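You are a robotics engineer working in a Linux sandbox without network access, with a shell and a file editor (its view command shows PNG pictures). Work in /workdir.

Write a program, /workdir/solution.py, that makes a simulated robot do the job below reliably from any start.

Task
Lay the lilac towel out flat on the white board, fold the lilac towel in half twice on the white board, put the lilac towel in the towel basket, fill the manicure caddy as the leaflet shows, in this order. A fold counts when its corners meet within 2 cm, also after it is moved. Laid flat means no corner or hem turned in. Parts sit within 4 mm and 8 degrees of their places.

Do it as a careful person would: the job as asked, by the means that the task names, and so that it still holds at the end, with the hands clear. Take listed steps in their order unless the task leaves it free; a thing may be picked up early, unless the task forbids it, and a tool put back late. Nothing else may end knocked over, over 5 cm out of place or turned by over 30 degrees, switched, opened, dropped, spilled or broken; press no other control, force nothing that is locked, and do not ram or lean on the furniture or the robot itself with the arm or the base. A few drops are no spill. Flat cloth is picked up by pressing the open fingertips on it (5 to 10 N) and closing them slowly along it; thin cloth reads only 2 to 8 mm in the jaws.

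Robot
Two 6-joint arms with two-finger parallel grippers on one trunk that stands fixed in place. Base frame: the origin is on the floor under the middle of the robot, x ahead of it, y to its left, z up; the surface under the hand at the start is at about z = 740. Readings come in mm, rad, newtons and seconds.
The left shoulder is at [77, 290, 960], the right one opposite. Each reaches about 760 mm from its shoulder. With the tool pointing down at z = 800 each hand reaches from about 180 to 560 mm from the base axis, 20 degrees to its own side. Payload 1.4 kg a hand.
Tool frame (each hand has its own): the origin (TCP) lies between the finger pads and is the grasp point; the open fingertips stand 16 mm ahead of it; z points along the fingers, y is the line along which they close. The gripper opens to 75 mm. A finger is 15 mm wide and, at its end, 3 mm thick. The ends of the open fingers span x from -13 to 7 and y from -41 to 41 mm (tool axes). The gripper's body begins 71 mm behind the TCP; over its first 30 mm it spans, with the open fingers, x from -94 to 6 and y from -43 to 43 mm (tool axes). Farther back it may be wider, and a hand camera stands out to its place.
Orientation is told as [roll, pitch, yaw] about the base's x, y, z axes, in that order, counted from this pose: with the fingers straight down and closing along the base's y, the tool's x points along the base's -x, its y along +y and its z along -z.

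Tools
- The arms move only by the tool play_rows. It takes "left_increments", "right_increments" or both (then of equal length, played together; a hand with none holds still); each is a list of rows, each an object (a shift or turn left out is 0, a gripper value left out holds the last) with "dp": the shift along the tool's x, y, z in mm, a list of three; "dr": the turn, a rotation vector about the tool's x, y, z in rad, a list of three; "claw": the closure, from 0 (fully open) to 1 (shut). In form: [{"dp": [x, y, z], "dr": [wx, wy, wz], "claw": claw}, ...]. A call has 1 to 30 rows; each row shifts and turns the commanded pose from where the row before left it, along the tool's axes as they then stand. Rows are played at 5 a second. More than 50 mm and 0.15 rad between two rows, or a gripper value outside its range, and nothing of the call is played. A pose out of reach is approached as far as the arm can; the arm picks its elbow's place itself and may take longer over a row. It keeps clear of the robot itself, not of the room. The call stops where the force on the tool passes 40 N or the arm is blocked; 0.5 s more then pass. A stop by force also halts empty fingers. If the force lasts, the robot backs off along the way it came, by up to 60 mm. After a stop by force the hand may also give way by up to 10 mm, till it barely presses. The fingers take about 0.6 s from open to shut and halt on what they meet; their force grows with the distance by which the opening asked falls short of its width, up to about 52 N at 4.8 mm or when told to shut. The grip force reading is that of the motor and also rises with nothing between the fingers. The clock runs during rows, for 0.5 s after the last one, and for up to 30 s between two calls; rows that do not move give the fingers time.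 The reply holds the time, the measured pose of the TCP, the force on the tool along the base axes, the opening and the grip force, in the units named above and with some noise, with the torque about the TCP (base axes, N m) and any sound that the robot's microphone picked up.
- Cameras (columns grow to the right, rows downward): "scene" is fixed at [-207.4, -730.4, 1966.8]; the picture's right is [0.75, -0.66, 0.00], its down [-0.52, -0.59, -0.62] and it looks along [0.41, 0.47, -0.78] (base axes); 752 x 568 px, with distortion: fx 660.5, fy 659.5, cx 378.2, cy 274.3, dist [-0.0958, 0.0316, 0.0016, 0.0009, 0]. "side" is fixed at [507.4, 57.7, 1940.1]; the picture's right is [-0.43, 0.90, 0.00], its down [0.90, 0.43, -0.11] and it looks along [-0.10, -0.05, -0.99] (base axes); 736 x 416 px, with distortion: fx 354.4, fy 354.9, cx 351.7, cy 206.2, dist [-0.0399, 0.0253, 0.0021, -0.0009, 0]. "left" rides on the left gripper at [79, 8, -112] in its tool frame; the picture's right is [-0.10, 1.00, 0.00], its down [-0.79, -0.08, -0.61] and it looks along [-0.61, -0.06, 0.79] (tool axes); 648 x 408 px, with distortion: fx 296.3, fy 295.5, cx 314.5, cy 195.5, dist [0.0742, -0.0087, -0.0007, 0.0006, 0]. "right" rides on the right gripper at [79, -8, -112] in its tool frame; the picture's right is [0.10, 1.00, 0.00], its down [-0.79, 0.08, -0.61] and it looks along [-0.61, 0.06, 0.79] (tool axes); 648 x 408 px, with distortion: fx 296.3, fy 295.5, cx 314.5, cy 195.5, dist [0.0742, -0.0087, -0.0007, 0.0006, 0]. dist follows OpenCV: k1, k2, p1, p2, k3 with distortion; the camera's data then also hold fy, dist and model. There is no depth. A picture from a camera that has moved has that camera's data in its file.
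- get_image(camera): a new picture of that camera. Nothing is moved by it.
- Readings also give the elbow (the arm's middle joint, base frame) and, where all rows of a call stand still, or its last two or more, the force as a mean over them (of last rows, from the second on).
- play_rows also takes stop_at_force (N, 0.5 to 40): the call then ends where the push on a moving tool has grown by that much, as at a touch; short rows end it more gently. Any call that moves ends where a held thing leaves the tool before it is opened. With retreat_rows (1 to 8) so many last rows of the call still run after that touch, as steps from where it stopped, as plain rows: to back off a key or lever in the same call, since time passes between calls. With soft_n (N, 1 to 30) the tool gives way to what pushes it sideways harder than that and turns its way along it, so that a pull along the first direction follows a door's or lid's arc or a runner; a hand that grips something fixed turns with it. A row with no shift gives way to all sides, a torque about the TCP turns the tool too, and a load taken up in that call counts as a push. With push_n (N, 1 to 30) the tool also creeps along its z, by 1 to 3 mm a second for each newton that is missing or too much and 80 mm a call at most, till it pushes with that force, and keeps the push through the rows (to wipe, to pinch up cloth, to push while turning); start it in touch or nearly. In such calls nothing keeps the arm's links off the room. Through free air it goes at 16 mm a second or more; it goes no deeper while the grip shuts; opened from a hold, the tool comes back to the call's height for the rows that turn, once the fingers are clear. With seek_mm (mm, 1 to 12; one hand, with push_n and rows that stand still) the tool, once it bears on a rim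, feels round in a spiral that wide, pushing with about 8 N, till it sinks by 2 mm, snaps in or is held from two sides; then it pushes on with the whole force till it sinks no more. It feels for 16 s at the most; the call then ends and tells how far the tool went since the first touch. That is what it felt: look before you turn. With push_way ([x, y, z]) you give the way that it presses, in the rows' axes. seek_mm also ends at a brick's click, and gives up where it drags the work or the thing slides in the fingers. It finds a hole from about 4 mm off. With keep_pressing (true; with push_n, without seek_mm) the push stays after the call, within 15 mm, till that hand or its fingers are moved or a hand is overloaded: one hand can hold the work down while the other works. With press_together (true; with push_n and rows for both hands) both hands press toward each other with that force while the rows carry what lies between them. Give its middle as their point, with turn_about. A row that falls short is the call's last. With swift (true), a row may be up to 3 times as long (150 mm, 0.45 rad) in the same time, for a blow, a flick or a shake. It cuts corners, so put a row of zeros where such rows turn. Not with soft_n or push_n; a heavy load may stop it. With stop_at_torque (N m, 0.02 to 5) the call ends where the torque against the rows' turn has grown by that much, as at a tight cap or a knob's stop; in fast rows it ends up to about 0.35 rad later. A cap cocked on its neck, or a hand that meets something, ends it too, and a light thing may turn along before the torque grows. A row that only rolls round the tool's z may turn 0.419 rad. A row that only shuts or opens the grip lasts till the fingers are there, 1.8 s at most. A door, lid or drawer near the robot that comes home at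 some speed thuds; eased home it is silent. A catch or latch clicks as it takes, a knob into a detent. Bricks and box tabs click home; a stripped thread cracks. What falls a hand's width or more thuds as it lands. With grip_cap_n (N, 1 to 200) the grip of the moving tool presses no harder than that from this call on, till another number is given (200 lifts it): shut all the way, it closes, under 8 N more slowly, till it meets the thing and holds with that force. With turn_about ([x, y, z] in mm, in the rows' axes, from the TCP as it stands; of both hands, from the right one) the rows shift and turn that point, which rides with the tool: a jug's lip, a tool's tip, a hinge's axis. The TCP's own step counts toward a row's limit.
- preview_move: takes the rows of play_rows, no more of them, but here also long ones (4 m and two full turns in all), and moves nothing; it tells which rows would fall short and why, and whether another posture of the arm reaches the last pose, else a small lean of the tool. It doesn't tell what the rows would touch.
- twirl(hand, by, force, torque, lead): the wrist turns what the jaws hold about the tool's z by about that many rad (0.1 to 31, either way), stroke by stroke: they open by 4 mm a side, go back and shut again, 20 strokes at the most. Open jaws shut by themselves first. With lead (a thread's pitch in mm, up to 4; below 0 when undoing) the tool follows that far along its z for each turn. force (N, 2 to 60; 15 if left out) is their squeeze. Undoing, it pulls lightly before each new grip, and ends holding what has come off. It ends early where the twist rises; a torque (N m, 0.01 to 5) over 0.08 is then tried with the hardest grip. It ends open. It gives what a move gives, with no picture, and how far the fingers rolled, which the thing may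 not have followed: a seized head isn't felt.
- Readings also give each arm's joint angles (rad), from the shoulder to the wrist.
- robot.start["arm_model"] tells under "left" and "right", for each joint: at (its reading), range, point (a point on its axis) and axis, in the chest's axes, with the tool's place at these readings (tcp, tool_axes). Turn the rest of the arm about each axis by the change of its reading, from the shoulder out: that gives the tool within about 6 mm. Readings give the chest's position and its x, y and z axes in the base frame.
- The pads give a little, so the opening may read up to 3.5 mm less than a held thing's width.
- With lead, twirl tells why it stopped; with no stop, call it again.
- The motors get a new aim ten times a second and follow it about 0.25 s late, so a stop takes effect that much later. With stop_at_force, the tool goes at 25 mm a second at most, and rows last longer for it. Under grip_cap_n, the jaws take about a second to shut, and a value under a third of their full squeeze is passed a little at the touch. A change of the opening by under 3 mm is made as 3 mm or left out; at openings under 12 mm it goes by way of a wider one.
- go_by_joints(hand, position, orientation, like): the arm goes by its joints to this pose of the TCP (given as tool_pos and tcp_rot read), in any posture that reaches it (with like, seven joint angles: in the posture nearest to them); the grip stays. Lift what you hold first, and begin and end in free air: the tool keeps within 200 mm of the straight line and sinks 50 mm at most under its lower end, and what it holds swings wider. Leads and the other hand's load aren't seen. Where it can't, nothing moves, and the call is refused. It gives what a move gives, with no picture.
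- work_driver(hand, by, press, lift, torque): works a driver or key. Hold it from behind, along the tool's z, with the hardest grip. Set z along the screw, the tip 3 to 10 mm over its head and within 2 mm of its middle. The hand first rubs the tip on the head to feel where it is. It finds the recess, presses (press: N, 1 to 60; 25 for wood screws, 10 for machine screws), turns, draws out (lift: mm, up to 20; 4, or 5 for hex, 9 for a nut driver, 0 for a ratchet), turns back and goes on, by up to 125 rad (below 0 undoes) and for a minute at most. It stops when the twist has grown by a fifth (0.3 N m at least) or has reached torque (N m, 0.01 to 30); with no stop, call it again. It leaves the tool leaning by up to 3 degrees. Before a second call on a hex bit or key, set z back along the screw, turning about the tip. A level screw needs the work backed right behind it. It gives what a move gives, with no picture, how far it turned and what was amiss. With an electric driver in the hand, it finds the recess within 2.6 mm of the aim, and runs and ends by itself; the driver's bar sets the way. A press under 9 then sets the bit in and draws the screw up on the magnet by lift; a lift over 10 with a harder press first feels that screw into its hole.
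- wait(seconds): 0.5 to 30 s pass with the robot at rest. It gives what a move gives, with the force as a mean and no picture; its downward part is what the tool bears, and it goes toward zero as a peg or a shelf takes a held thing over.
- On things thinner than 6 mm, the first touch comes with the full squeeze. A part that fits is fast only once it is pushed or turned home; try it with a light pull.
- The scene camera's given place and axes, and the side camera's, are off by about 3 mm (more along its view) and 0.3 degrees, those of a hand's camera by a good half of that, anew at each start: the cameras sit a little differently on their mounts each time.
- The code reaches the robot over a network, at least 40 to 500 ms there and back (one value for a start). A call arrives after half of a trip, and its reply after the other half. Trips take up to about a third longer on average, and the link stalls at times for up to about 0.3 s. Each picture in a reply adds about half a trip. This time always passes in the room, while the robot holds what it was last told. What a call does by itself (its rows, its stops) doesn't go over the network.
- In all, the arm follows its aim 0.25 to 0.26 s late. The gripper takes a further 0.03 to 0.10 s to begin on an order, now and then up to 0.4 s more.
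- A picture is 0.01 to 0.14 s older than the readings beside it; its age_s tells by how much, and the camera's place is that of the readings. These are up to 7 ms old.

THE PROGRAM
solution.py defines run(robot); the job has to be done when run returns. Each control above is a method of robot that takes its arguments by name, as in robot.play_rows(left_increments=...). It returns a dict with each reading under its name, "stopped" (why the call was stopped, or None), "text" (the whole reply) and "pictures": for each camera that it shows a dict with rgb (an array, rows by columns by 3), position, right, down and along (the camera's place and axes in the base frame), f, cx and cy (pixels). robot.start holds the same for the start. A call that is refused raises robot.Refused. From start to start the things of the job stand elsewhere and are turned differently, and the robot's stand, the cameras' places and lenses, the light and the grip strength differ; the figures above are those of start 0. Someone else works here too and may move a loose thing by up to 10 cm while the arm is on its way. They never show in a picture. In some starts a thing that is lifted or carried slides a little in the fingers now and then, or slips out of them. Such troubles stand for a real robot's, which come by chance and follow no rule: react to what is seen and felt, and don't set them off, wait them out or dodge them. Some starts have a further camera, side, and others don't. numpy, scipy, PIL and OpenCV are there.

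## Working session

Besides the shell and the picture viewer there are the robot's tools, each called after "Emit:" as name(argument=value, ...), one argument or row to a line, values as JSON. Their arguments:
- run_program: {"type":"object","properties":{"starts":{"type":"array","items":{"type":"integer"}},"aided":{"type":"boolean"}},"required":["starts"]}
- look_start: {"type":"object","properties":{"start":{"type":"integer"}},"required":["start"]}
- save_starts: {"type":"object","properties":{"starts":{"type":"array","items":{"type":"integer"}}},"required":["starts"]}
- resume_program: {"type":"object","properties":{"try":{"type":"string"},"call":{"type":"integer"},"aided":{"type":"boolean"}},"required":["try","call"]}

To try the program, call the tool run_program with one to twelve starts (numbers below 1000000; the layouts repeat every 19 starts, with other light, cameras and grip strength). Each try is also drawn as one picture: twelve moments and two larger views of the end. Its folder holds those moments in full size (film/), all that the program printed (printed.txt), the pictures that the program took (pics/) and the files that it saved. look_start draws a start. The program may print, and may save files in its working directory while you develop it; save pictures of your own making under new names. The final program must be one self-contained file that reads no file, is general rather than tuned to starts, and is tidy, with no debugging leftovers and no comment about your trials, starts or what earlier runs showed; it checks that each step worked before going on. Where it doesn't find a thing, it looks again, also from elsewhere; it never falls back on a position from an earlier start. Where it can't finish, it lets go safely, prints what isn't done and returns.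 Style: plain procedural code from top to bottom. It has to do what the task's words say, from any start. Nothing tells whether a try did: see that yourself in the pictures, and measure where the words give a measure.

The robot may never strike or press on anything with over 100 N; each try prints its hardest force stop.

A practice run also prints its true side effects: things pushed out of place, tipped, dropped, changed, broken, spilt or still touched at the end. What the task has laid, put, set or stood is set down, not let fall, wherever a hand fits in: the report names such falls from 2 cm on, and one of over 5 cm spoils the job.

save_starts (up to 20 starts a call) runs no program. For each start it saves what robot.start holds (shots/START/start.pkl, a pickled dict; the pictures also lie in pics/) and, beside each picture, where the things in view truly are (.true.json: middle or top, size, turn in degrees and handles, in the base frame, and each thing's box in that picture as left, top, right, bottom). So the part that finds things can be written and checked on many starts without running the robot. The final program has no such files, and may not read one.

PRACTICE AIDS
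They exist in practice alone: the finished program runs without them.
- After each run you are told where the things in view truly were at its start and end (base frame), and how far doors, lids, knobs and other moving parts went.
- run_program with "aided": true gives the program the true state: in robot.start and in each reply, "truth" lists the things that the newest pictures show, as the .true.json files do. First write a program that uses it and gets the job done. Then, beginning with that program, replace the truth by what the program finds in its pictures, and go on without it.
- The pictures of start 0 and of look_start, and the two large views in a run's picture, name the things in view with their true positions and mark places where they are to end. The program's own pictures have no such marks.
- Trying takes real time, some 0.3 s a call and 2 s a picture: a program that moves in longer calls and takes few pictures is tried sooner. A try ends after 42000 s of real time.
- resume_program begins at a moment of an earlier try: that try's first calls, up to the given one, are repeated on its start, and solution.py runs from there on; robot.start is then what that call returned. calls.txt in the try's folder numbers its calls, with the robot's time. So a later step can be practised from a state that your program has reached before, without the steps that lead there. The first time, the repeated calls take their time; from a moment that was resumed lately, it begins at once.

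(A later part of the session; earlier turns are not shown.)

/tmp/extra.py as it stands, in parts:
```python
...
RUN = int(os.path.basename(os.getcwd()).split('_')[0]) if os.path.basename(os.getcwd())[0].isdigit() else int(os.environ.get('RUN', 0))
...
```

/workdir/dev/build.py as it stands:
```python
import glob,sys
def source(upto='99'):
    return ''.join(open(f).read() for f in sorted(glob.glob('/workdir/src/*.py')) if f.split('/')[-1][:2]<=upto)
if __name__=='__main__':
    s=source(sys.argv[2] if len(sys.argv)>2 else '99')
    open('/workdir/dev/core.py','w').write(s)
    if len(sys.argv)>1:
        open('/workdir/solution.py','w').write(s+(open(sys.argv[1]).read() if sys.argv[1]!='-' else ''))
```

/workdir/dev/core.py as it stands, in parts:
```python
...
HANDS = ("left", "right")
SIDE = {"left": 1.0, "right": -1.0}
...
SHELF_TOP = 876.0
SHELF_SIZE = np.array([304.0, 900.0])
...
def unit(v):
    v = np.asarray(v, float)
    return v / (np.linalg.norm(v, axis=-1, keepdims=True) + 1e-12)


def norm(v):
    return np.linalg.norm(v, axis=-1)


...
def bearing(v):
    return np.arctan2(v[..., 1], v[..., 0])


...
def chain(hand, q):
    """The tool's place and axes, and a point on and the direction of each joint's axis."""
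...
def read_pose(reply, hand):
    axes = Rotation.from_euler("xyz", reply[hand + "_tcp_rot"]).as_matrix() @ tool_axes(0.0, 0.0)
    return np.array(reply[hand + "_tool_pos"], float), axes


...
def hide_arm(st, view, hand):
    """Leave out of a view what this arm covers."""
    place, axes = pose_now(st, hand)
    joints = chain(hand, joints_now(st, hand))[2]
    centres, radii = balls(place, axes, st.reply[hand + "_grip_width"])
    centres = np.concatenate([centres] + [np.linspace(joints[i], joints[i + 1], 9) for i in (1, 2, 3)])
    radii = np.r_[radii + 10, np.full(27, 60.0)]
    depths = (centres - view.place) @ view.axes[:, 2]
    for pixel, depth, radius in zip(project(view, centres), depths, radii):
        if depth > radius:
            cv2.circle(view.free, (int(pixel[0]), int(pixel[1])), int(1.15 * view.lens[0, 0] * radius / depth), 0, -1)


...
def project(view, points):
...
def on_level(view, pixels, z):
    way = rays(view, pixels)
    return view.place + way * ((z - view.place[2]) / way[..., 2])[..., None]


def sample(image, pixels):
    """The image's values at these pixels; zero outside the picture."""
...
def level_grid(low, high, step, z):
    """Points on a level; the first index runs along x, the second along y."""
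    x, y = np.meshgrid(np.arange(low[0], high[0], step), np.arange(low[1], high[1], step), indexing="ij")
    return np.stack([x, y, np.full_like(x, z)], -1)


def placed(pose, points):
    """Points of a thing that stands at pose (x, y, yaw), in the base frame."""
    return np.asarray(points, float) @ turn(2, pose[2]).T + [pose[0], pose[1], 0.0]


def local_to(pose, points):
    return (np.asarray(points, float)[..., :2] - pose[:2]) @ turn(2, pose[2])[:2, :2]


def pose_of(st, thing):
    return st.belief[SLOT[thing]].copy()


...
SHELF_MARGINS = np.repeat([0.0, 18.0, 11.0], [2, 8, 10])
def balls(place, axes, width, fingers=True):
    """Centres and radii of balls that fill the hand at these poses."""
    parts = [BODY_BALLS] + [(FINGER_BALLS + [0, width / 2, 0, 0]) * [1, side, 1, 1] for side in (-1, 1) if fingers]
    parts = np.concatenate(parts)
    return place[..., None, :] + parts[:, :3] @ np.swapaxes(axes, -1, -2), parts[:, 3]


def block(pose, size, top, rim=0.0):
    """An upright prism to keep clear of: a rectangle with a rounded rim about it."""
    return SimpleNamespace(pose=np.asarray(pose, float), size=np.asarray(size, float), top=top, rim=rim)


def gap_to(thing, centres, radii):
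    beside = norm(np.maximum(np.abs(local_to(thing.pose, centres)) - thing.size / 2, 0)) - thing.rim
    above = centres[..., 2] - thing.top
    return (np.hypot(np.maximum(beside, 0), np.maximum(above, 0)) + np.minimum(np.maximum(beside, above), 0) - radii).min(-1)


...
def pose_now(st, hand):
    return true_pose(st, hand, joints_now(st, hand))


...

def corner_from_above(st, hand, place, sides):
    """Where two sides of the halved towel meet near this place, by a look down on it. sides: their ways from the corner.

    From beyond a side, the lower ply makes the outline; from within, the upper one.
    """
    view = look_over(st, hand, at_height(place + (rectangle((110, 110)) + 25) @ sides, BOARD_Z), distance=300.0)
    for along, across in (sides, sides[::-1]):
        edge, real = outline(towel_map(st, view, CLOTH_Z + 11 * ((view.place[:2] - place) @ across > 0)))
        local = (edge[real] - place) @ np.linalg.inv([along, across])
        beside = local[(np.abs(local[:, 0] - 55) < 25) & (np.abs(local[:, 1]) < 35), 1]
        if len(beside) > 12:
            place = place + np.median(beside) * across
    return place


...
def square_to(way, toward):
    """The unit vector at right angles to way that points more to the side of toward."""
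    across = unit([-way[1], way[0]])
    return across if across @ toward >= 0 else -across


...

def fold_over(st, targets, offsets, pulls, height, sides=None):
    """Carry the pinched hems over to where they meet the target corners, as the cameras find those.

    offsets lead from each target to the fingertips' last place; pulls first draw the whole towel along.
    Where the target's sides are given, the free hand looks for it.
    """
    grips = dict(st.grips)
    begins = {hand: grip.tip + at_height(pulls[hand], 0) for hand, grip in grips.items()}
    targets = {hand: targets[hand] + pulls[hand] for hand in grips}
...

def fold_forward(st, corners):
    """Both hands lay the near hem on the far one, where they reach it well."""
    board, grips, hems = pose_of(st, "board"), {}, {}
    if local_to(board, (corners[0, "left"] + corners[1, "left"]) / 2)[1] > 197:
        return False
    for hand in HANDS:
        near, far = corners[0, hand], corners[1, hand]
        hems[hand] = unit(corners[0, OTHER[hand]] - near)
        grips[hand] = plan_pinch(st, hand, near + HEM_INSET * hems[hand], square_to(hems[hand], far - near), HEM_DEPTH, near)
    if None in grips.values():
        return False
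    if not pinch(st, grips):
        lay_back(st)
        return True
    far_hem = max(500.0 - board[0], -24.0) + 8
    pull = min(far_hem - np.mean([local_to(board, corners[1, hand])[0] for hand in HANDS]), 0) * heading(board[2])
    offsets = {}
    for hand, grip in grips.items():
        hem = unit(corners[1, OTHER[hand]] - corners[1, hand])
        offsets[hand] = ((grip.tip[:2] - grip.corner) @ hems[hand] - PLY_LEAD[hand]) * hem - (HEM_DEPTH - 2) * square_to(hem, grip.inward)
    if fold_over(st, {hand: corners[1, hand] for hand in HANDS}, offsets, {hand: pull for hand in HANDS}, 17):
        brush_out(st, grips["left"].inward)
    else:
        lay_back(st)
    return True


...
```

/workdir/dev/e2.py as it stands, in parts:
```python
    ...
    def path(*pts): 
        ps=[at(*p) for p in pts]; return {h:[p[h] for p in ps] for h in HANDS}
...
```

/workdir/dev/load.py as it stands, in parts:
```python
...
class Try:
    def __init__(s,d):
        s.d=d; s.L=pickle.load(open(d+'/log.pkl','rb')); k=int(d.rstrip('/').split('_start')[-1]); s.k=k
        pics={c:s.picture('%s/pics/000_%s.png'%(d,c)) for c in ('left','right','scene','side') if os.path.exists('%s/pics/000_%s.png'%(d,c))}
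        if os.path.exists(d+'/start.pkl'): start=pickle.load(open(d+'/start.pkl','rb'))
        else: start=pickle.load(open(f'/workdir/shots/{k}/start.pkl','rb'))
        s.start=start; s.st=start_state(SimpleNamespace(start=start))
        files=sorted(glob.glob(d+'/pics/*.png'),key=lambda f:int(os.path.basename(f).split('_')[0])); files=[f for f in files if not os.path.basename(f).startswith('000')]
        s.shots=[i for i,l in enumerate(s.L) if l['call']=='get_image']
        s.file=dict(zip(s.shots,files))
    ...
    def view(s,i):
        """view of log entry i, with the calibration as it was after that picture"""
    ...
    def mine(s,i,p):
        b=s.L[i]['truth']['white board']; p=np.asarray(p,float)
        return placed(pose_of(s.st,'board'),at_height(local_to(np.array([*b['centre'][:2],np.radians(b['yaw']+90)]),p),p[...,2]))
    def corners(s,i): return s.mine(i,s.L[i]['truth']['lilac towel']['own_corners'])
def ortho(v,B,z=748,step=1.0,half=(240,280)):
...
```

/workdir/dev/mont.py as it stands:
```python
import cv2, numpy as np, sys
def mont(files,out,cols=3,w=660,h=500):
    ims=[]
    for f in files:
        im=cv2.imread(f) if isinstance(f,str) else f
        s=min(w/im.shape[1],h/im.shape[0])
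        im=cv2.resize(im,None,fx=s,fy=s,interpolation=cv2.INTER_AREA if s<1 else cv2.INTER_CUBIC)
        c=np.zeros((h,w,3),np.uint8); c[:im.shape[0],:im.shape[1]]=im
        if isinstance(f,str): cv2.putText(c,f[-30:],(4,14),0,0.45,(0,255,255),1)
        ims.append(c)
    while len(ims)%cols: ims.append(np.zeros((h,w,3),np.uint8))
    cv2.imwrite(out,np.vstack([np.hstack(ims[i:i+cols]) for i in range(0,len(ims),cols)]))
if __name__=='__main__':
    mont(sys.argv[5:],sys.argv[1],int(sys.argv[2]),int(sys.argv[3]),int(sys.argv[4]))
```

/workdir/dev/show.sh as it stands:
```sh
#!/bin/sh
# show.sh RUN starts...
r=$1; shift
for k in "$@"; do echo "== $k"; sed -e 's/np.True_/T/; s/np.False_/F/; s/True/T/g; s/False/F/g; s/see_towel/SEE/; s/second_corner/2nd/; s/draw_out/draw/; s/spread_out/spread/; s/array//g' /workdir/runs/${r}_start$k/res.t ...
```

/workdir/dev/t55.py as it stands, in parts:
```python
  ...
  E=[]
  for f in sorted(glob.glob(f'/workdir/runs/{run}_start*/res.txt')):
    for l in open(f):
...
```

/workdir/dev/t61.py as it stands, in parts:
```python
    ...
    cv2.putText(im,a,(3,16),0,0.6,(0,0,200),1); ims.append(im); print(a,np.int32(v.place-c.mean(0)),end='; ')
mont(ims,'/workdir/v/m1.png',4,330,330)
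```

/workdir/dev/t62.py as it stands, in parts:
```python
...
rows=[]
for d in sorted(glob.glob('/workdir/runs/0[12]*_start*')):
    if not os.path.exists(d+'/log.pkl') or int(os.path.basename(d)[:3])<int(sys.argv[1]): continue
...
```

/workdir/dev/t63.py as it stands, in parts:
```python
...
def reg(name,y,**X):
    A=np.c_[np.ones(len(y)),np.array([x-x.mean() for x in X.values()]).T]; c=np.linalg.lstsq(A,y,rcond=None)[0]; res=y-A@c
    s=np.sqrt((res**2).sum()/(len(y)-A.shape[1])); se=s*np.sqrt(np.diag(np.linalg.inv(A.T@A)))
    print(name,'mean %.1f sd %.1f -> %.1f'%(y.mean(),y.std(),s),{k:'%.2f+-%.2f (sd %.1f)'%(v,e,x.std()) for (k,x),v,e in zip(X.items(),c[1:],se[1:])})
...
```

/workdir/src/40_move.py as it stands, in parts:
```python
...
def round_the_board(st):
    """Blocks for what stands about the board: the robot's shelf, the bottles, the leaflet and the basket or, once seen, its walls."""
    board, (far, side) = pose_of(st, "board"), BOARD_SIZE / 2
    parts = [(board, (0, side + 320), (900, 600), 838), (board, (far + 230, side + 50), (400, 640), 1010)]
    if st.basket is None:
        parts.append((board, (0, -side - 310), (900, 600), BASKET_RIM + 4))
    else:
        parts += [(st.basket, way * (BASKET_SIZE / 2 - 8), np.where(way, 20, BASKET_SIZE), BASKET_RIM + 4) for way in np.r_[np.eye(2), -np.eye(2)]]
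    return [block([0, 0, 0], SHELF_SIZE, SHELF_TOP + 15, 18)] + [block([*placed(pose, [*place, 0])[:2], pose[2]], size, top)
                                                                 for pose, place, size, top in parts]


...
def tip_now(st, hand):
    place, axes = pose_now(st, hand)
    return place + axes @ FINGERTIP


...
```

```bash
cd /workdir; for k in $(seq 145 156); do echo "== $k"; grep "STACK\|^ *fold_forward\|in_basket\|corner_from\|stopped\|!!\|Error\|FORCED\|lay_back" runs/025_start$k/res.txt | sed 's/^ *//; s/, /,/g; s/corner_from_above/cfa/; s/ #[0-9]*-[0-9]*//; s/spread [0-9]* (3d.*//; s/True/T/; s/False/F/; s/fold_forward/F1/; s/t=\([0-9]*\)+[0-9]*/\1/' | tr -d "'" | tr '\n' ';' | cut -c1-900; echo; done
```

```text
== 145
F1 119 (T,pairs [7,7,14,14] ;cfa left 170 [0,5];cfa right 196 [-2,2];STACK 16 [[3,6],[9,14],[10,1]] [3,9,22,22];STACK 18 [[6,0],[18,-3],[15,-10]] [3,8,20,17] box [[-53,-64],[118,-56],[112,82],[-64,59]];in_basket 271 (T,{},pairs [6,6,7,7] ;FORCED REDO;cloth stopped Late();

== 146
lay_back 12 ;!! call 96 pinch None ["right hand out of reach,approached as far as the arm can: row 2 (row 2: the arm would meet the robots body; short by 5.0 mm and 0.017 rad)"];lay_back 241 ;!! call 107 pinch None ["right hand out of reach,approached as far as the arm can: row 2 (row 2: the arm would meet the robots body; short by 5.0 mm and 0.017 rad)"];lay_back 261 ;!! call 115 pinch None ["right hand out of reach,approached as far as the arm can: row 4 (row 4: the arm would meet the robots body; short by 5.0 mm and 0.0 rad)"];lay_back 277 ;!! call 125 pinch None ["right hand out of reach,approached as far as the arm can: row 1 (row 1: the arm would meet the robots body; short by 4.0 mm and 0.017 rad)"];lay_back 294 ;F1 554 (T,pairs [4,4,23,23] ;cfa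 left 608 [11,2];cfa right 632 [0,-3];STACK 16 [[3,1],[-8,8],[2,-5]] [3,9,25,15];cloth stopped Late();

== 147
F1 122 (T,pairs [5,5,13,13] ;cfa left 167 [0,4];cfa right 190 [-4,-5];STACK 17 [[1,-4],[-1,-7],[-2,10]] [3,9,20,21];STACK 15 [[0,-4],[4,-11],[4,4]] [3,9,19,22] box [[106,-73],[110,64],[-65,73],[-81,-55]];in_basket 269 (T,{},pairs [4,4,6,8] ;FORCED REDO;cloth stopped Late();

== 148
F1 491 (T,pairs [5,5,24,24] ;cfa left 536 [12,1];cfa right 558 [-2,0];STACK 21 [[3,5],[-1,-3],[-15,13]] [3,10,17,27];STACK 19 [[11,-2],[9,-16],[-2,0]] [3,9,17,24] box [[-63,-68],[124,-55],[103,80],[-57,66]];in_basket 633 (T,{},pairs [2,2,11,14] ;

== 149
F1 188 (T,pairs [2,2,10,10] ;cfa left 238 [-2,-1];cfa right 262 [0,-3];STACK 18 [[2,-1],[0,-8],[-1,10]] [4,10,18,22];STACK 15 [[8,-2],[11,-11],[12,-1]] [3,9,17,22] box [[121,-69],[113,70],[-64,66],[-62,-62]];in_basket 342 (T,{off: 0.9},pairs [4,4,9,9] ;FORCED REDO;cloth stopped Late();

== 150
F1 115 (T,pairs [2,2,21,21] ;cfa left 155 [5,2];cfa right 176 [0,-3];STACK 12 [[2,-1],[3,-8],[-2,3]] [3,9,16,22];STACK 15 [[4,-2],[15,-1],[8,1]] [3,8,16,21] box [[-98,-88],[81,-60],[58,74],[-109,48]];in_basket 255 (T,{},pairs [4,4,5,7] ;FORCED REDO;!! call 279 pinch None ["left hand out of reach,approached as far as the arm can: row 1 (row 1: the arm would meet the robots body; short by 3.0 mm and 0.017 rad)"];cloth stopped Late();

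== 151
F1 121 (T,pairs [2,2,19,19] ;cfa left 164 [1,4];cfa right 186 [-3,-4];STACK 13 [[0,-2],[-1,-7],[-1,6]] [3,9,15,21];STACK 13 [[3,-2],[10,-5],[13,-1]] [3,8,15,21] box [[-51,-65],[127,-44],[106,93],[-69,66]];in_basket 261 (T,{off: 0.9},pairs [4,4,5,5] ;FORCED REDO;F1 454 (T,pairs [6,6,21,21] ;cfa left 496 [6,1];cfa right 519 [0,-4];STACK 16 [[6,2],[4,-6],[0,10]] [3,9,14,23];STACK 16 [[4,6],[5,-10],[3,5]] [3,9,6,24] box [[118,-65],[111,71],[-69,65],[-68,-65]];in_basket 594 (T,{},pairs [1,1,6,11] ;bottles stopped Late();

== 152
F1 125 (T,pairs [4,4,15,15] ;cfa left 179 [1,3];cfa right 204 [0,0];STACK 14 [[3,4],[-8,-1],[-3,12]] [3,9,24,23];STACK 17 [[8,6],[0,-9],[10,5]] [3,8,17,20] box [[-68,-55],[114,-63],[107,70],[-73,68]];in_basket 290 (T,{},pairs [2,2,9,9] ;FORCED REDO;F1 592 (T,pairs [0,0,11,11] ;cfa left 639 [1,2];cfa right 665 [0,-6];STACK 18 [[2,0],[-4,-10],[-3,8]] [5,11,15,22];cloth stopped Late();

== 153
F1 168 (T,pairs [5,5,19,19] ;cfa left 215 [2,0];cfa right 239 [-1,-1];STACK 12 [[4,2],[4,0],[4,12]] [3,8,14,25];STACK 13 [[5,5],[9,6],[11,7]] [3,8,13,25] box [[-52,-62],[116,-51],[107,87],[-71,76]];in_basket 314 (T,{},pairs [2,2,4,7] ;FORCED REDO;F1 564 (T,pairs [1,1,8,8] ;cfa left 605 [0,1];cfa right 630 [0,-1];STACK 18 [[4,0],[0,-6],[3,12]] [3,9,17,20];cloth stopped Late();

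== 154
F1 126 (T,pairs [2,2,14,14] ;cfa left 174 [-1,1];cfa right 196 [-1,-2];STACK 12 [[-1,0],[1,0],[-1,12]] [3,9,19,22];STACK 14 [[-4,1],[-2,-6],[3,8]] [3,9,18,23] box [[-70,-55],[114,-65],[112,74],[-69,70]];in_basket 272 (T,{},pairs [4,4,6,9] ;FORCED REDO;F1 481 (T,pairs [11,11,15,15] ;cfa left 532 [0,0];cfa right 554 [5,-2];STACK 18 [[9,5],[5,-4],[4,14]] [6,9,14,24];STACK 13 [[11,3],[6,-6],[12,7]] [3,7,8,22] box [[-69,-54],[108,-51],[100,87],[-73,74]];in_basket 635 (T,{},pairs [4,4,9,9] ;

== 155
F1 116 (T,pairs [2,2,17,17] ;cfa left 163 [3,0];cfa right 188 [-3,-5];STACK 16 [[3,1],[4,-5],[3,11]] [3,9,15,22];STACK 16 [[5,0],[8,-9],[12,8]] [3,8,17,20] box [[119,-61],[119,76],[-59,73],[-64,-60]];in_basket 267 (T,{off: 0.9},pairs [5,5,9,10] ;FORCED REDO;cloth stopped Late();

== 156
F1 125 (T,pairs [4,4,16,16] ;cfa left 172 [-1,0];cfa right 195 [-2,-6];STACK 13 [[0,-4],[-6,-10],[-6,3]] [3,9,18,22];STACK 34 [[2,-14],[3,-35],[0,-33]] [3,3,6,13] box [[-94,-96],[82,-56],[59,71],[-124,37]];in_basket 276 (F,{turned: 1.2,off: 0.9},pairs [3,3,14,14] ;FORCED REDO;cloth stopped Late();
```

```bash
cd /workdir; sh dev/show.sh 025 146 148 | grep -v "^STACK\|^corner_from\|^in_basket\|^put_away\|^fold_across" | cut -c1-130
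```

```text
== 146
SEE #0-3 0 (open 0.31 area 0.35,[])
pinch #3-6 5 (F,[l w52.1 c3[109,-61,15] 0.07 d45])
lay_back #6-6 12 
SEE #6-9 12 (open 0.31 area 0.35,[0.12@2:66])
pinch #9-16 19 (T,[r w2.4 c2[0,2,44] 0.12 d45])
2nd left #18-20 44 0.45@0:6
pinch #20-27 47 (T,[l w4.2 c0[-12,-1,9] 0.45 d45])
spread #27-34 61 (span 346,[l w3.8 c0[-21,4,10],r w2.4 c2[50,-60,11]])
SEE #36-39 86 (open 0.6 area 0.62,[0.93@2:3,0.72@1:1])
pinch #39-47 94 (T,[l w5.2 c1[-2,2,1] 0.72 d45])
2nd right #50-52 128 0.45@3:8
pinch #52-59 132 (T,[r w3.8 c3[-1,2,-20] 0.45 d45])
spread #59-69 146 (span 423,[l w3.5 c1[-6,9,-2],r w3.8 c3[-4,2,-22]])
2nd right #71-73 179 0.93@0:19
pinch #73-80 182 (T,[r w3.8 c0[12,3,10] 0.93 d39])
spread #80-85 195 (span 306,[l w2.1 c1[-4,7,-3],r w3.8 c0[16,1,9]])
SEE #87-90 222 (open 0.84 area 0.90,[0.71@3:1,0.62@0:7])
shape_of #90-90 230 (None,{area: 2.5,size: 3.6,skew: 1.9,bent: 1.5},[[135,-168,9],[147,133,3],[-47,65,3],[-142,-169,3]])
!! call 96 pinch None ["right hand out of reach,approached as far as the arm can: row 2 (row 2: the arm would meet the robots body
pinch #90-96 230 (F,[r w52.1 c3[7,20,12] 0.71 d45])
lay_back #96-98 241 
SEE #98-101 245 (open 0.85 area 0.89,[0.80@3:0,0.80@0:6])
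!! call 107 pinch None ["right hand out of reach,approached as far as the arm can: row 2 (row 2: the arm would meet the robots bod
pinch #101-107 250 (F,[r w52.1 c3[4,18,14] 0.80 d45])
lay_back #107-109 261 
SEE #109-112 265 (open 0.85 area 0.88,[0.87@3:2,0.86@0:7])
!! call 115 pinch None ["right hand out of reach,approached as far as the arm can: row 4 (row 4: the arm would meet the robots bod
pinch #112-115 270 (F,[r w51.4 c3[7,17,46] 0.87 d45])
lay_back #115-117 277 
SEE #117-120 280 (open 0.85 area 0.89,[0.82@3:2,0.65@0:8])
!! call 125 pinch None ["right hand out of reach,approached as far as the arm can: row 1 (row 1: the arm would meet the robots bod
pinch #120-125 285 (F,[r w52.1 c3[4,19,17] 0.82 d45])
lay_back #125-127 294 
SEE #127-130 299 (open 0.85 area 0.89,[0.86@3:2,0.87@0:9])
pinch #130-138 304 (T,[l w4.9 c2[45,-10,13] 0.00 d45])
2nd right #141-143 338 None
SEE #146-149 349 (open 0.21 area 0.30,[])
pinch #149-157 355 (T,[l w3.8 c3[52,-10,32] 0.45 d45])
2nd right #161-163 393 0.16@1:82
pinch #163-170 397 (T,[r w7.0 c1[66,3,16] 0.16 d45])
spread #170-179 411 (span 342,[l w2.8 c3[5,56,24],r w6.6 c1[60,23,13]])
SEE #181-184 447 (open 0.49 area 0.50,[0.84@2:0,0.42@1:2,0.43@1:95,0.53@3:122])
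pinch #184-192 454 (T,[l w4.5 c3[2,-82,46] 0.55 d39,r w4.5 c1[50,43,23] 0.55 d39])
spread #192-198 470 (span 335,[l w4.5 c0[-6,-98,24],r w4.5 c1[46,45,9]])
SEE #200-203 497 (open 0.59 area 0.62,[0.94@2:1,0.11@1:5,0.33@1:93,0.13@0:138,0.10@3:1])
pinch #203-211 505 (T,[l w4.5 c3[2,-1,6] 0.10 d45,r w4.9 c2[19,2,8] 0.94 d39])
spread #211-217 519 (span 341,[l w4.5 c3[6,-4,1],r w4.9 c2[19,2,8]])
SEE #219-222 547 (open 0.99 area 1.03,[0.73@1:3,0.87@2:3,0.21@3:15,0.96@0:3])
shape_of #222-222 554 (0,{},[[-124,190,3],[-142,-176,7],[135,-186,4],[143,175,5]])
pinch #222-231 554 (T,[l w2.4 c0[3,1,-5] 1.00 d39,r w3.8 c1[16,2,10] 1.00 d39])
fold_forward #222-243 554 (T,pairs [4,4,23,23] spread 366 (3d 366),[[144,161,3],[121,-185,13],[118,-187,3],[128,179,3]])
SEE #243-246 589 (open 0.53 area 0.53,[])
shape_of #246-248 596 (1,{},[[144,161,3],[121,-185,13],[118,-187,3],[128,179,3]])
pinch #251-258 612 (T,[l w6.6 c3[-35,14,20] 1.00 d55])
cloth stopped Late()
== 148
SEE #0-3 0 (open 0.31 area 0.34,[0.19@2:67])
pinch #3-11 6 (T,[r w7.6 c2[-37,-17,39] 0.06 d45])
2nd left #13-15 31 0.80@0:2
pinch #15-22 33 (T,[l w3.6 c0[3,3,11] 0.80 d45])
spread #22-29 47 (span 334,[l w3.2 c0[-5,4,11],r w6.8 c2[-28,-19,40]])
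SEE #31-34 75 (open 0.55 area 0.55,[0.70@1:2,0.11@3:1])
pinch #34-43 84 (T,[l w2.5 c1[-2,-4,6] 0.70 d45])
2nd right #46-48 118 0.12@0:12
pinch #48-55 121 (T,[r w2.9 c0[-7,2,-9] 0.12 d45])
spread #55-62 134 (span 291,[l w2.5 c1[4,-3,3],r w2.5 c0[-8,1,-13]])
SEE #64-67 171 (open 0.85 area 0.89,[0.85@3:1,0.78@0:1,0.42@2:2])
pinch #67-76 178 (T,[l w5.4 c3[4,-4,12] 0.85 d45])
2nd right #79-81 213 0.39@2:10
pinch #81-89 217 (T,[r w4.0 c2[11,1,4] 0.39 d39])
spread #89-96 231 (span 317,[l w3.2 c3[10,-2,6],r w4.0 c2[8,-1,1]])
SEE #98-101 264 (open 0.6 area 0.66,[0.56@1:3])
pinch #101-109 271 (T,[l w4.0 c1[0,-3,3] 0.56 d45])
2nd right #112-114 305 0.45@3:2
pinch #114-121 308 (T,[r w3.6 c3[4,-3,13] 0.45 d45])
spread #121-132 321 (span 448,[l w2.2 c1[-11,6,0],r w3.6 c3[4,-1,10]])
2nd right #134-136 354 0.26@2:5
pinch #136-144 357 (T,[r w5.0 c2[-3,2,12] 0.26 d45])
spread #144-151 372 (span 258,[l w2.2 c1[-1,-4,0],r w5.0 c2[-4,1,9]])
SEE #153-156 402 (open 0.92 area 0.92,[0.52@3:4,0.52@2:4,0.63@1:3,0.98@0:1])
shape_of #156-156 410 (None,{area: 2.0,size: 4.4,bent: 1.2,turned: 1.0,off: 1.4},[[-49,182,7],[263,147,7],[234,-123,6],[-120,-82,1
pinch #156-165 410 (T,[l w5.4 c0[42,27,6] 1.00 d39,r w2.5 c2[-38,-29,74] 1.00 d39])
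turn_round #165-167 426 (-1.47,[[100,146,10],[132,-151,3],[-136,-157,15],[-168,121,12]])
SEE #169-172 438 (open 0.83 area 0.84,[0.64@2:2,0.93@1:2,0.17@0:75,0.81@0:2,0.90@3:4])
pinch #172-181 446 (T,[l w5.0 c3[5,0,-13] 0.90 d39,r w5.8 c2[25,5,8] 0.64 d39])
spread #181-189 460 (span 334,[l w5.0 c3[-1,-1,-17],r w5.8 c2[24,5,6]])
SEE #191-194 484 (open 1.0 area 1.01,[0.78@1:0,0.71@2:5,0.40@3:6,0.46@0:3])
shape_of #194-194 491 (0,{},[[-166,179,3],[-159,-188,3],[117,-182,8],[110,177,3]])
pinch #194-203 491 (T,[l w5.4 c0[13,0,-12] 1.00 d39,r w3.6 c1[-6,-2,15] 1.00 d39])
fold_forward #194-214 491 (T,pairs [5,5,24,24] spread 365 (3d 365),[[4,174,7],[-2,-175,15],[-4,-180,3],[-17,185,3]])
SEE #214-217 524 (open 0.5 area 0.52,[0.51@0:6])
shape_of #217-217 533 (1,{},[[4,174,7],[-2,-175,15],[-4,-180,3],[-17,185,3]])
pinch #220-227 540 (T,[l w6.1 c3[-27,13,22] 1.00 d55])
SEE #240-243 580 (open 0.26 area 0.30,[0.93@3:184])
shape_of #243-243 586 (2,{},[[-1,-136,17],[3,-128,10],[0,-133,3],[-16,-121,27]])
pinch #249-257 595 (T,[r w7.9 c3[-25,1,-4] 1.00 d42])
tend_towel #0-269 0 TOWEL DONE
```

```bash
cd /workdir/dev; cat > t67.py <<'E'
from load import *
for d in sorted(glob.glob('/workdir/runs/0[12]*_start*')):
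    if not os.path.exists(d+'/log.pkl') or int(os.path.basename(d)[:3])<15: continue
    if 'meet the robot' not in open(d+'/res.txt').read(): continue
    T=Try(d); L=T.L; st=T.st
    for i,l in enumerate(L):
        t=l['r'].get('text','')
        if 'meet the robot' in t:
            h='left' if 'left hand out of reach' in t else 'right'
            st.belief=l['belief'].copy(); st.seen_at=dict(l['seen_at']); st.reply=l['r']
            p,R=pose_now(st,h); w=l['r'][h+'_grip_width']; pa,Ra=chain(h,l['aim'][h])[:2]; pr,Rr=read_pose(l['r'],h)
            sh=block([0,0,0],SHELF_SIZE,SHELF_TOP)
            def gaps(p,R):
                c,r=balls(p,R,w); return np.array([gap_to(sh,c[k:k+1],r[k:k+1]) for k in range(len(r))])
            g=gaps(p,R)-SHELF_MARGINS; ga=gaps(pa,Ra); gr=gaps(pr,Rr)
            print(os.path.basename(d),l['n'],l['tag'],h,p.round(),'z',R[:,2].round(2).tolist(),'true gap %d ball %d'%(g.min(),g.argmin()),'aim gap %d ball %d'%(ga.min(),ga.argmin()),'read gap %d'%gr.min(),t[t.index('short by'):][:16])
E
python3 t67.py
```

```text
016_start112 246 take_bottle base coat left [192. 431. 849.] z [0.12, -0.08, -0.99] true gap 6 ball 12 aim gap 3 ball 1 read gap 11 short by 3.0 mm 
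016_start112 247 take_bottle base coat left [191. 430. 849.] z [0.12, -0.08, -0.99] true gap 5 ball 12 aim gap 5 ball 13 read gap 11 short by 6.0 mm 
016_start112 248 take_bottle base coat left [191. 430. 849.] z [0.12, -0.08, -0.99] true gap 5 ball 12 aim gap 5 ball 13 read gap 11 short by 7.0 mm 
016_start112 264 take_bottle base coat left [193. 431. 849.] z [0.12, -0.08, -0.99] true gap 6 ball 12 aim gap 3 ball 1 read gap 11 short by 9.0 mm 
016_start112 265 take_bottle base coat left [193. 431. 849.] z [0.12, -0.08, -0.99] true gap 6 ball 12 aim gap 5 ball 13 read gap 11 short by 7.0 mm 
016_start112 266 take_bottle base coat left [193. 431. 849.] z [0.12, -0.08, -0.99] true gap 6 ball 12 aim gap 5 ball 13 read gap 11 short by 7.0 mm 
016_start112 282 take_bottle base coat left [191. 432. 856.] z [0.12, -0.08, -0.99] true gap 6 ball 12 aim gap 3 ball 1 read gap 11 short by 3.0 mm 
016_start112 283 take_bottle base coat left [193. 432. 847.] z [0.12, -0.08, -0.99] true gap 7 ball 12 aim gap 6 ball 13 read gap 11 short by 5.0 mm 
016_start112 284 take_bottle base coat left [193. 432. 847.] z [0.12, -0.08, -0.99] true gap 7 ball 12 aim gap 6 ball 13 read gap 11 short by 5.0 mm 
016_start112 300 take_bottle base coat left [192. 431. 846.] z [0.11, -0.08, -0.99] true gap 6 ball 12 aim gap 4 ball 1 read gap 11 short by 7.0 mm 
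016_start112 301 take_bottle base coat left [193. 431. 843.] z [0.11, -0.08, -0.99] true gap 6 ball 13 aim gap 6 ball 13 read gap 12 short by 4.0 mm 
016_start112 302 take_bottle base coat left [193. 431. 843.] z [0.11, -0.08, -0.99] true gap 6 ball 13 aim gap 6 ball 13 read gap 12 short by 8.0 mm 
016_start112 318 take_bottle base coat left [192. 432. 848.] z [0.11, -0.08, -0.99] true gap 6 ball 12 aim gap 4 ball 1 read gap 11 short by 7.0 mm 
016_start112 319 take_bottle base coat left [192. 432. 846.] z [0.11, -0.08, -0.99] true gap 6 ball 12 aim gap 6 ball 13 read gap 11 short by 5.0 mm 
016_start112 320 take_bottle base coat left [192. 432. 846.] z [0.11, -0.08, -0.99] true gap 6 ball 12 aim gap 6 ball 13 read gap 11 short by 7.0 mm 
016_start112 336 take_bottle base coat left [191. 430. 852.] z [0.11, -0.09, -0.99] true gap 5 ball 12 aim gap 4 ball 13 read gap 10 short by 9.0 mm 
016_start112 337 take_bottle base coat left [192. 431. 851.] z [0.12, -0.09, -0.99] true gap 6 ball 12 aim gap 5 ball 13 read gap 11 short by 4.0 mm 
016_start112 338 take_bottle base coat left [192. 431. 851.] z [0.12, -0.08, -0.99] true gap 6 ball 12 aim gap 5 ball 13 read gap 11 short by 6.0 mm 
016_start112 354 take_bottle base coat left [193. 431. 848.] z [0.12, -0.09, -0.99] true gap 7 ball 12 aim gap 4 ball 1 read gap 11 short by 7.0 mm 
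016_start112 355 take_bottle base coat left [193. 431. 847.] z [0.12, -0.09, -0.99] true gap 6 ball 12 aim gap 5 ball 13 read gap 11 short by 6.0 mm 
016_start112 356 take_bottle base coat left [192. 431. 847.] z [0.12, -0.09, -0.99] true gap 6 ball 12 aim gap 5 ball 13 read gap 11 short by 8.0 mm 
017_start120 85 pinch left [251.  83. 795.] z [-0.19, -0.28, -0.94] true gap 10 ball 7 aim gap 15 ball 7 read gap 23 short by 5.0 mm 
025_start146 96 pinch right [ 268. -167.  762.] z [-0.08, 0.14, -0.99] true gap 7 ball 9 aim gap 13 ball 9 read gap 20 short by 5.0 mm 
025_start146 107 pinch right [ 267. -172.  763.] z [-0.07, 0.14, -0.99] true gap 6 ball 9 aim gap 12 ball 9 read gap 20 short by 5.0 mm 
025_start146 115 pinch right [ 266. -174.  795.] z [-0.08, 0.13, -0.99] true gap 8 ball 9 aim gap 17 ball 9 read gap 23 short by 5.0 mm 
025_start146 125 pinch right [ 267. -171.  767.] z [-0.06, 0.14, -0.99] true gap 6 ball 9 aim gap 12 ball 9 read gap 20 short by 4.0 mm 
025_start150 279 pinch left [236. 167. 775.] z [-0.29, -0.44, -0.85] true gap 4 ball 7 aim gap 17 ball 7 read gap 20 short by 3.0 mm 
```

```bash
cd /workdir; sed -i 's/SHELF_SIZE, SHELF_TOP + 15, 18)/SHELF_SIZE, SHELF_TOP + 20, 28)/' src/40_move.py; cat > dev/t68.py <<'E'
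from load import *
# fold 1 data
rows=[]
for d in sorted(glob.glob('/workdir/runs/0[123]*_start*')):
    if not os.path.exists(d+'/log.pkl') or int(os.path.basename(d)[:3])<int(sys.argv[1]): continue
    L=pickle.load(open(d+'/log.pkl','rb'))
    ends=[i for i,l in enumerate(L) if l['tag']=='fold_forward' and L[i-1]['tag']=='fold_over']
    if not ends: continue
    T=Try(d); st=T.st
    def tip(i,h):
        st.belief=L[i]['belief'].copy(); st.seen_at=dict(L[i]['seen_at']); st.reply=[e['r'] for e in L[:i+1] if 't' in e['r']][-1]; return tip_now(st,h),pose_now(st,h)[1]
    for e in ends:
        a=e-1
        while L[a]['tag']=='fold_over': a-=1
        p=a
        while L[p]['tag']=='pinch': p-=1
        for h in HANDS:
            t0,R0=tip(a-1,h); b=pose_of(st,'board'); c0=T.corners(p); l0=local_to(b,c0); l0-=l0.mean(0)
            k=lambda sx,sy: (l0@[sx,sy]).argmax(); s=SIDE[h]; n,f,of=k(-1,s),k(1,s),k(1,-s)
            t1,R1=tip(e-1,h); c1=T.corners(e-1); c2=T.corners(e+1)
            def frame(c,a,b): y=unit(c[a,:2]-c[b,:2]); return np.array([square_to(y,(1,0)),y])
            F0,F=frame(c0,n,k(-1,-s)),frame(c2,f,of)
            r=dict(d=os.path.basename(d),n=e,h=h,tip0=F0@(t0-c0[n])[:2],w=st.reply[h+'_grip_width'],tip1=F@(t1-c1[f])[:2],z1=t1[2]-745,held=F@(c1[n]-t1)[:2],fin=F@(c2[n]-c2[f])[:2],z=c2[[f,n],2]-745,
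                   lean=np.arccos(-R1[2,2]),R1=R1,pull=(c1[f]-c0[f])[0],moved=F@(c2[f]-c1[f])[:2],long=norm((c0[n]-c0[k(-1,-s)])[:2]),far=norm((c2[f]-c2[of])[:2]),z0=c0[[f,n],2]-745,span=norm(tip(e-1,'left')[0]-tip(e-1,'right')[0])-norm(tip(a-1,'left')[0]-tip(a-1,'right')[0]))
            rows.append(r)
            if h=='left' and len(sys.argv)>2: print(r['d'][1:].replace('_start',':'),*['%s%s'%(k,np.round(r[k]).astype(int).tolist()) for k in ('tip0','tip1','held','fin','z','moved','far','span')],'w%.1f'%r['w'])
pickle.dump(rows,open('/tmp/f1.pkl','wb'))
E
cat > dev/t69.py <<'E'
import pickle,numpy as np
exec(open('/workdir/dev/t63.py').read().split('t0x,t0y')[0].split('\n',3)[3])
A=pickle.load(open('/tmp/f1.pkl','rb'))
for h in ('left','right'):
    R=[r for r in A if r['h']==h and np.abs(r['fin']).max()<30]; print(h,len(R),len(A)//2)
    t0x,t0y,t1x,t1y,hx,hy,mx,my=[g(lambda r:r[k][i]) for k in('tip0','tip1','held','moved') for i in (0,1)]
    lean,w,far,span=[g(lambda r:r[k]) for k in ('lean','w','far','span')]
    print('means',*['%.1f'%x.mean() for x in (t0x,t0y,t1x,t1y,hx,hy,mx,my)])
    reg('x',g(lambda r:r['fin'][0]),t1x=t1x,t0x=t0x,w=w,lean=lean,mx=mx); reg('x',g(lambda r:r['fin'][0]),t1x=t1x,hx=hx,w=w,mx=mx)
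    reg('y',g(lambda r:r['fin'][1]),t1y=t1y,t0y=t0y,w=w,far=far,my=my); reg('y',g(lambda r:r['fin'][1]),t1y=t1y,hy=hy,my=my)
E
cd dev; python3 t68.py 15 >/dev/null; python3 t69.py; python3 t68.py 25 1 | sed 's/, /,/g'; python3 t68.py 15
```

```text
left 61 62
means 32.4 -19.3 -35.5 -28.9 -2.1 13.2 0.5 0.1
x mean 4.5 sd 4.9 -> 4.3 {'t1x': '0.89+-0.25 (sd 2.4)', 't0x': '-0.07+-0.17 (sd 3.9)', 'w': '-0.30+-0.73 (sd 0.8)', 'lean': '-23.89+-14.76 (sd 0.0)', 'mx': '-0.90+-0.34 (sd 1.7)'}
x mean 4.5 sd 4.9 -> 4.1 {'t1x': '0.85+-0.22 (sd 2.4)', 'hx': '0.96+-0.29 (sd 1.9)', 'w': '0.11+-0.70 (sd 0.8)', 'mx': '-0.94+-0.32 (sd 1.7)'}
y mean -14.8 sd 3.4 -> 2.6 {'t1y': '1.11+-0.17 (sd 2.3)', 't0y': '-0.83+-0.18 (sd 2.1)', 'w': '-0.07+-0.43 (sd 0.8)', 'far': '0.28+-0.15 (sd 2.5)', 'my': '-0.37+-0.57 (sd 0.7)'}
y mean -14.8 sd 3.4 -> 2.8 {'t1y': '0.86+-0.17 (sd 2.3)', 'hy': '0.23+-0.07 (sd 5.3)', 'my': '0.07+-0.55 (sd 0.7)'}
right 61 62
means 32.7 -19.1 -36.8 -14.3 -2.4 15.1 0.3 0.2
x mean 0.2 sd 3.4 -> 3.2 {'t1x': '0.27+-0.18 (sd 2.7)', 't0x': '-0.10+-0.13 (sd 3.2)', 'w': '-0.03+-0.52 (sd 0.8)', 'lean': '85.41+-120.73 (sd 0.0)', 'mx': '0.53+-0.33 (sd 1.4)'}
x mean 0.2 sd 3.4 -> 3.1 {'t1x': '0.34+-0.18 (sd 2.7)', 'hx': '0.51+-0.34 (sd 1.3)', 'w': '0.00+-0.51 (sd 0.8)', 'mx': '0.56+-0.32 (sd 1.4)'}
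y mean -0.8 sd 3.4 -> 2.4 {'t1y': '1.06+-0.14 (sd 2.9)', 't0y': '-0.56+-0.15 (sd 2.5)', 'w': '0.14+-0.39 (sd 0.8)', 'far': '0.29+-0.14 (sd 2.5)', 'my': '-1.83+-0.53 (sd 0.6)'}
y mean -0.8 sd 3.4 -> 2.1 {'t1y': '0.93+-0.10 (sd 2.9)', 'hy': '0.81+-0.14 (sd 2.1)', 'my': '-1.85+-0.45 (sd 0.6)'}
25:145 tip0[30,-18] tip1[-37,-25] held[0,4] fin[6,-12] z[8,7] moved[0,0] far364 span-9 w5.7
25:146 tip0[33,-19] tip1[-35,-26] held[0,0] fin[16,-17] z[3,3] moved[0,2] far366 span-9 w2.4
25:147 tip0[21,-13] tip1[-38,-25] held[-2,-4] fin[6,-11] z[7,7] moved[-1,0] far363 span-4 w4.5
25:148 tip0[29,-18] tip1[-40,-25] held[-1,12] fin[21,-12] z[3,7] moved[0,1] far365 span-9 w5.4
25:149 tip0[29,-18] tip1[-37,-26] held[-2,15] fin[-1,-10] z[4,19] moved[0,0] far365 span-3 w5.5
25:150 tip0[33,-21] tip1[-33,-31] held[0,15] fin[8,-19] z[8,9] moved[1,0] far360 span-11 w4.0
25:151 tip0[35,-13] tip1[-34,-25] held[0,10] fin[7,-18] z[9,11] moved[0,0] far364 span-7 w5.5
25:151 tip0[33,-20] tip1[-32,-28] held[0,6] fin[10,-18] z[9,14] moved[1,0] far362 span-8 w6.3
25:152 tip0[30,-20] tip1[-37,-29] held[-1,18] fin[5,-14] z[8,11] moved[0,0] far364 span-11 w5.5
25:152 tip0[30,-21] tip1[-37,-27] held[-1,18] fin[4,-10] z[5,11] moved[1,1] far363 span-6 w5.5
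25:153 tip0[33,-21] tip1[-35,-32] held[-2,17] fin[3,-19] z[3,22] moved[2,1] far367 span-7 w5.4
25:153 tip0[31,-23] tip1[-35,-28] held[-4,20] fin[-1,-8] z[10,22] moved[0,0] far363 span-1 w4.0
25:154 tip0[35,-21] tip1[-36,-27] held[-2,15] fin[6,-13] z[4,8] moved[0,0] far366 span-3 w4.9
25:154 tip0[33,-21] tip1[-35,-32] held[-2,17] fin[5,-14] z[3,12] moved[1,0] far366 span-10 w4.9
25:155 tip0[32,-20] tip1[-34,-32] held[0,19] fin[8,-15] z[4,8] moved[0,0] far367 span-8 w4.2
25:156 tip0[35,-19] tip1[-37,-29] held[-1,15] fin[3,-16] z[4,12] moved[0,0] far366 span-3 w5.1
```

```bash
cd /workdir; python3 dev/build.py; cat > dev/t70.py <<'E'
from load import *
# stack crops: t70.py RUN 'snap basket above'
run,tag=sys.argv[1:3]; ims=[]
for d in sorted(glob.glob(f'/workdir/runs/{run}_start*')):
    T=Try(d); L=T.L
    for j in T.shots:
        if L[j]['tag']!=tag: continue
        v=T.view(j); c=T.corners(j); box=T.mine(j,L[j]['truth']['lilac towel']['corners'])[:,:2]; m=box.mean(0)
        ways=unit(box-np.roll(box,1,0)); a=ways[norm(box-np.roll(box,1,0)).argmax()]; a=a*np.sign(a@(m-c[:,:2].mean(0)))
        pose=np.r_[m,bearing(a)]; g=placed(pose,level_grid((-125,-100),(125,100),0.8,765)); im=sample(v.rgb,project(v,g))[...,::-1]
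        im=np.clip((im-np.median(im[120:200,90:160].reshape(-1,3),0))*2.2+150,0,255).astype(np.uint8).copy()
        for p in c:
            q=(local_to(pose,on_level(v,project(v,p),765))+(125,100))/0.8
            cv2.circle(im,(int(q[1]),int(q[0])),2,[(255,0,0),(0,160,0),(0,200,255),(0,0,255)][int((c[:,2]<p[2]).sum())],-1)
        cv2.putText(im,'%d %d'%(T.k,norm(c[:,None,:2]-c[None,:,:2]).max()),(3,305),0,0.6,(0,0,200),2); ims.append(im)
h,w=ims[0].shape[:2]; mont(ims,'/workdir/v/m1.png',5,w,h)
E
cd dev; python3 t70.py 025 'snap basket above'
```

```text
(no output)
```

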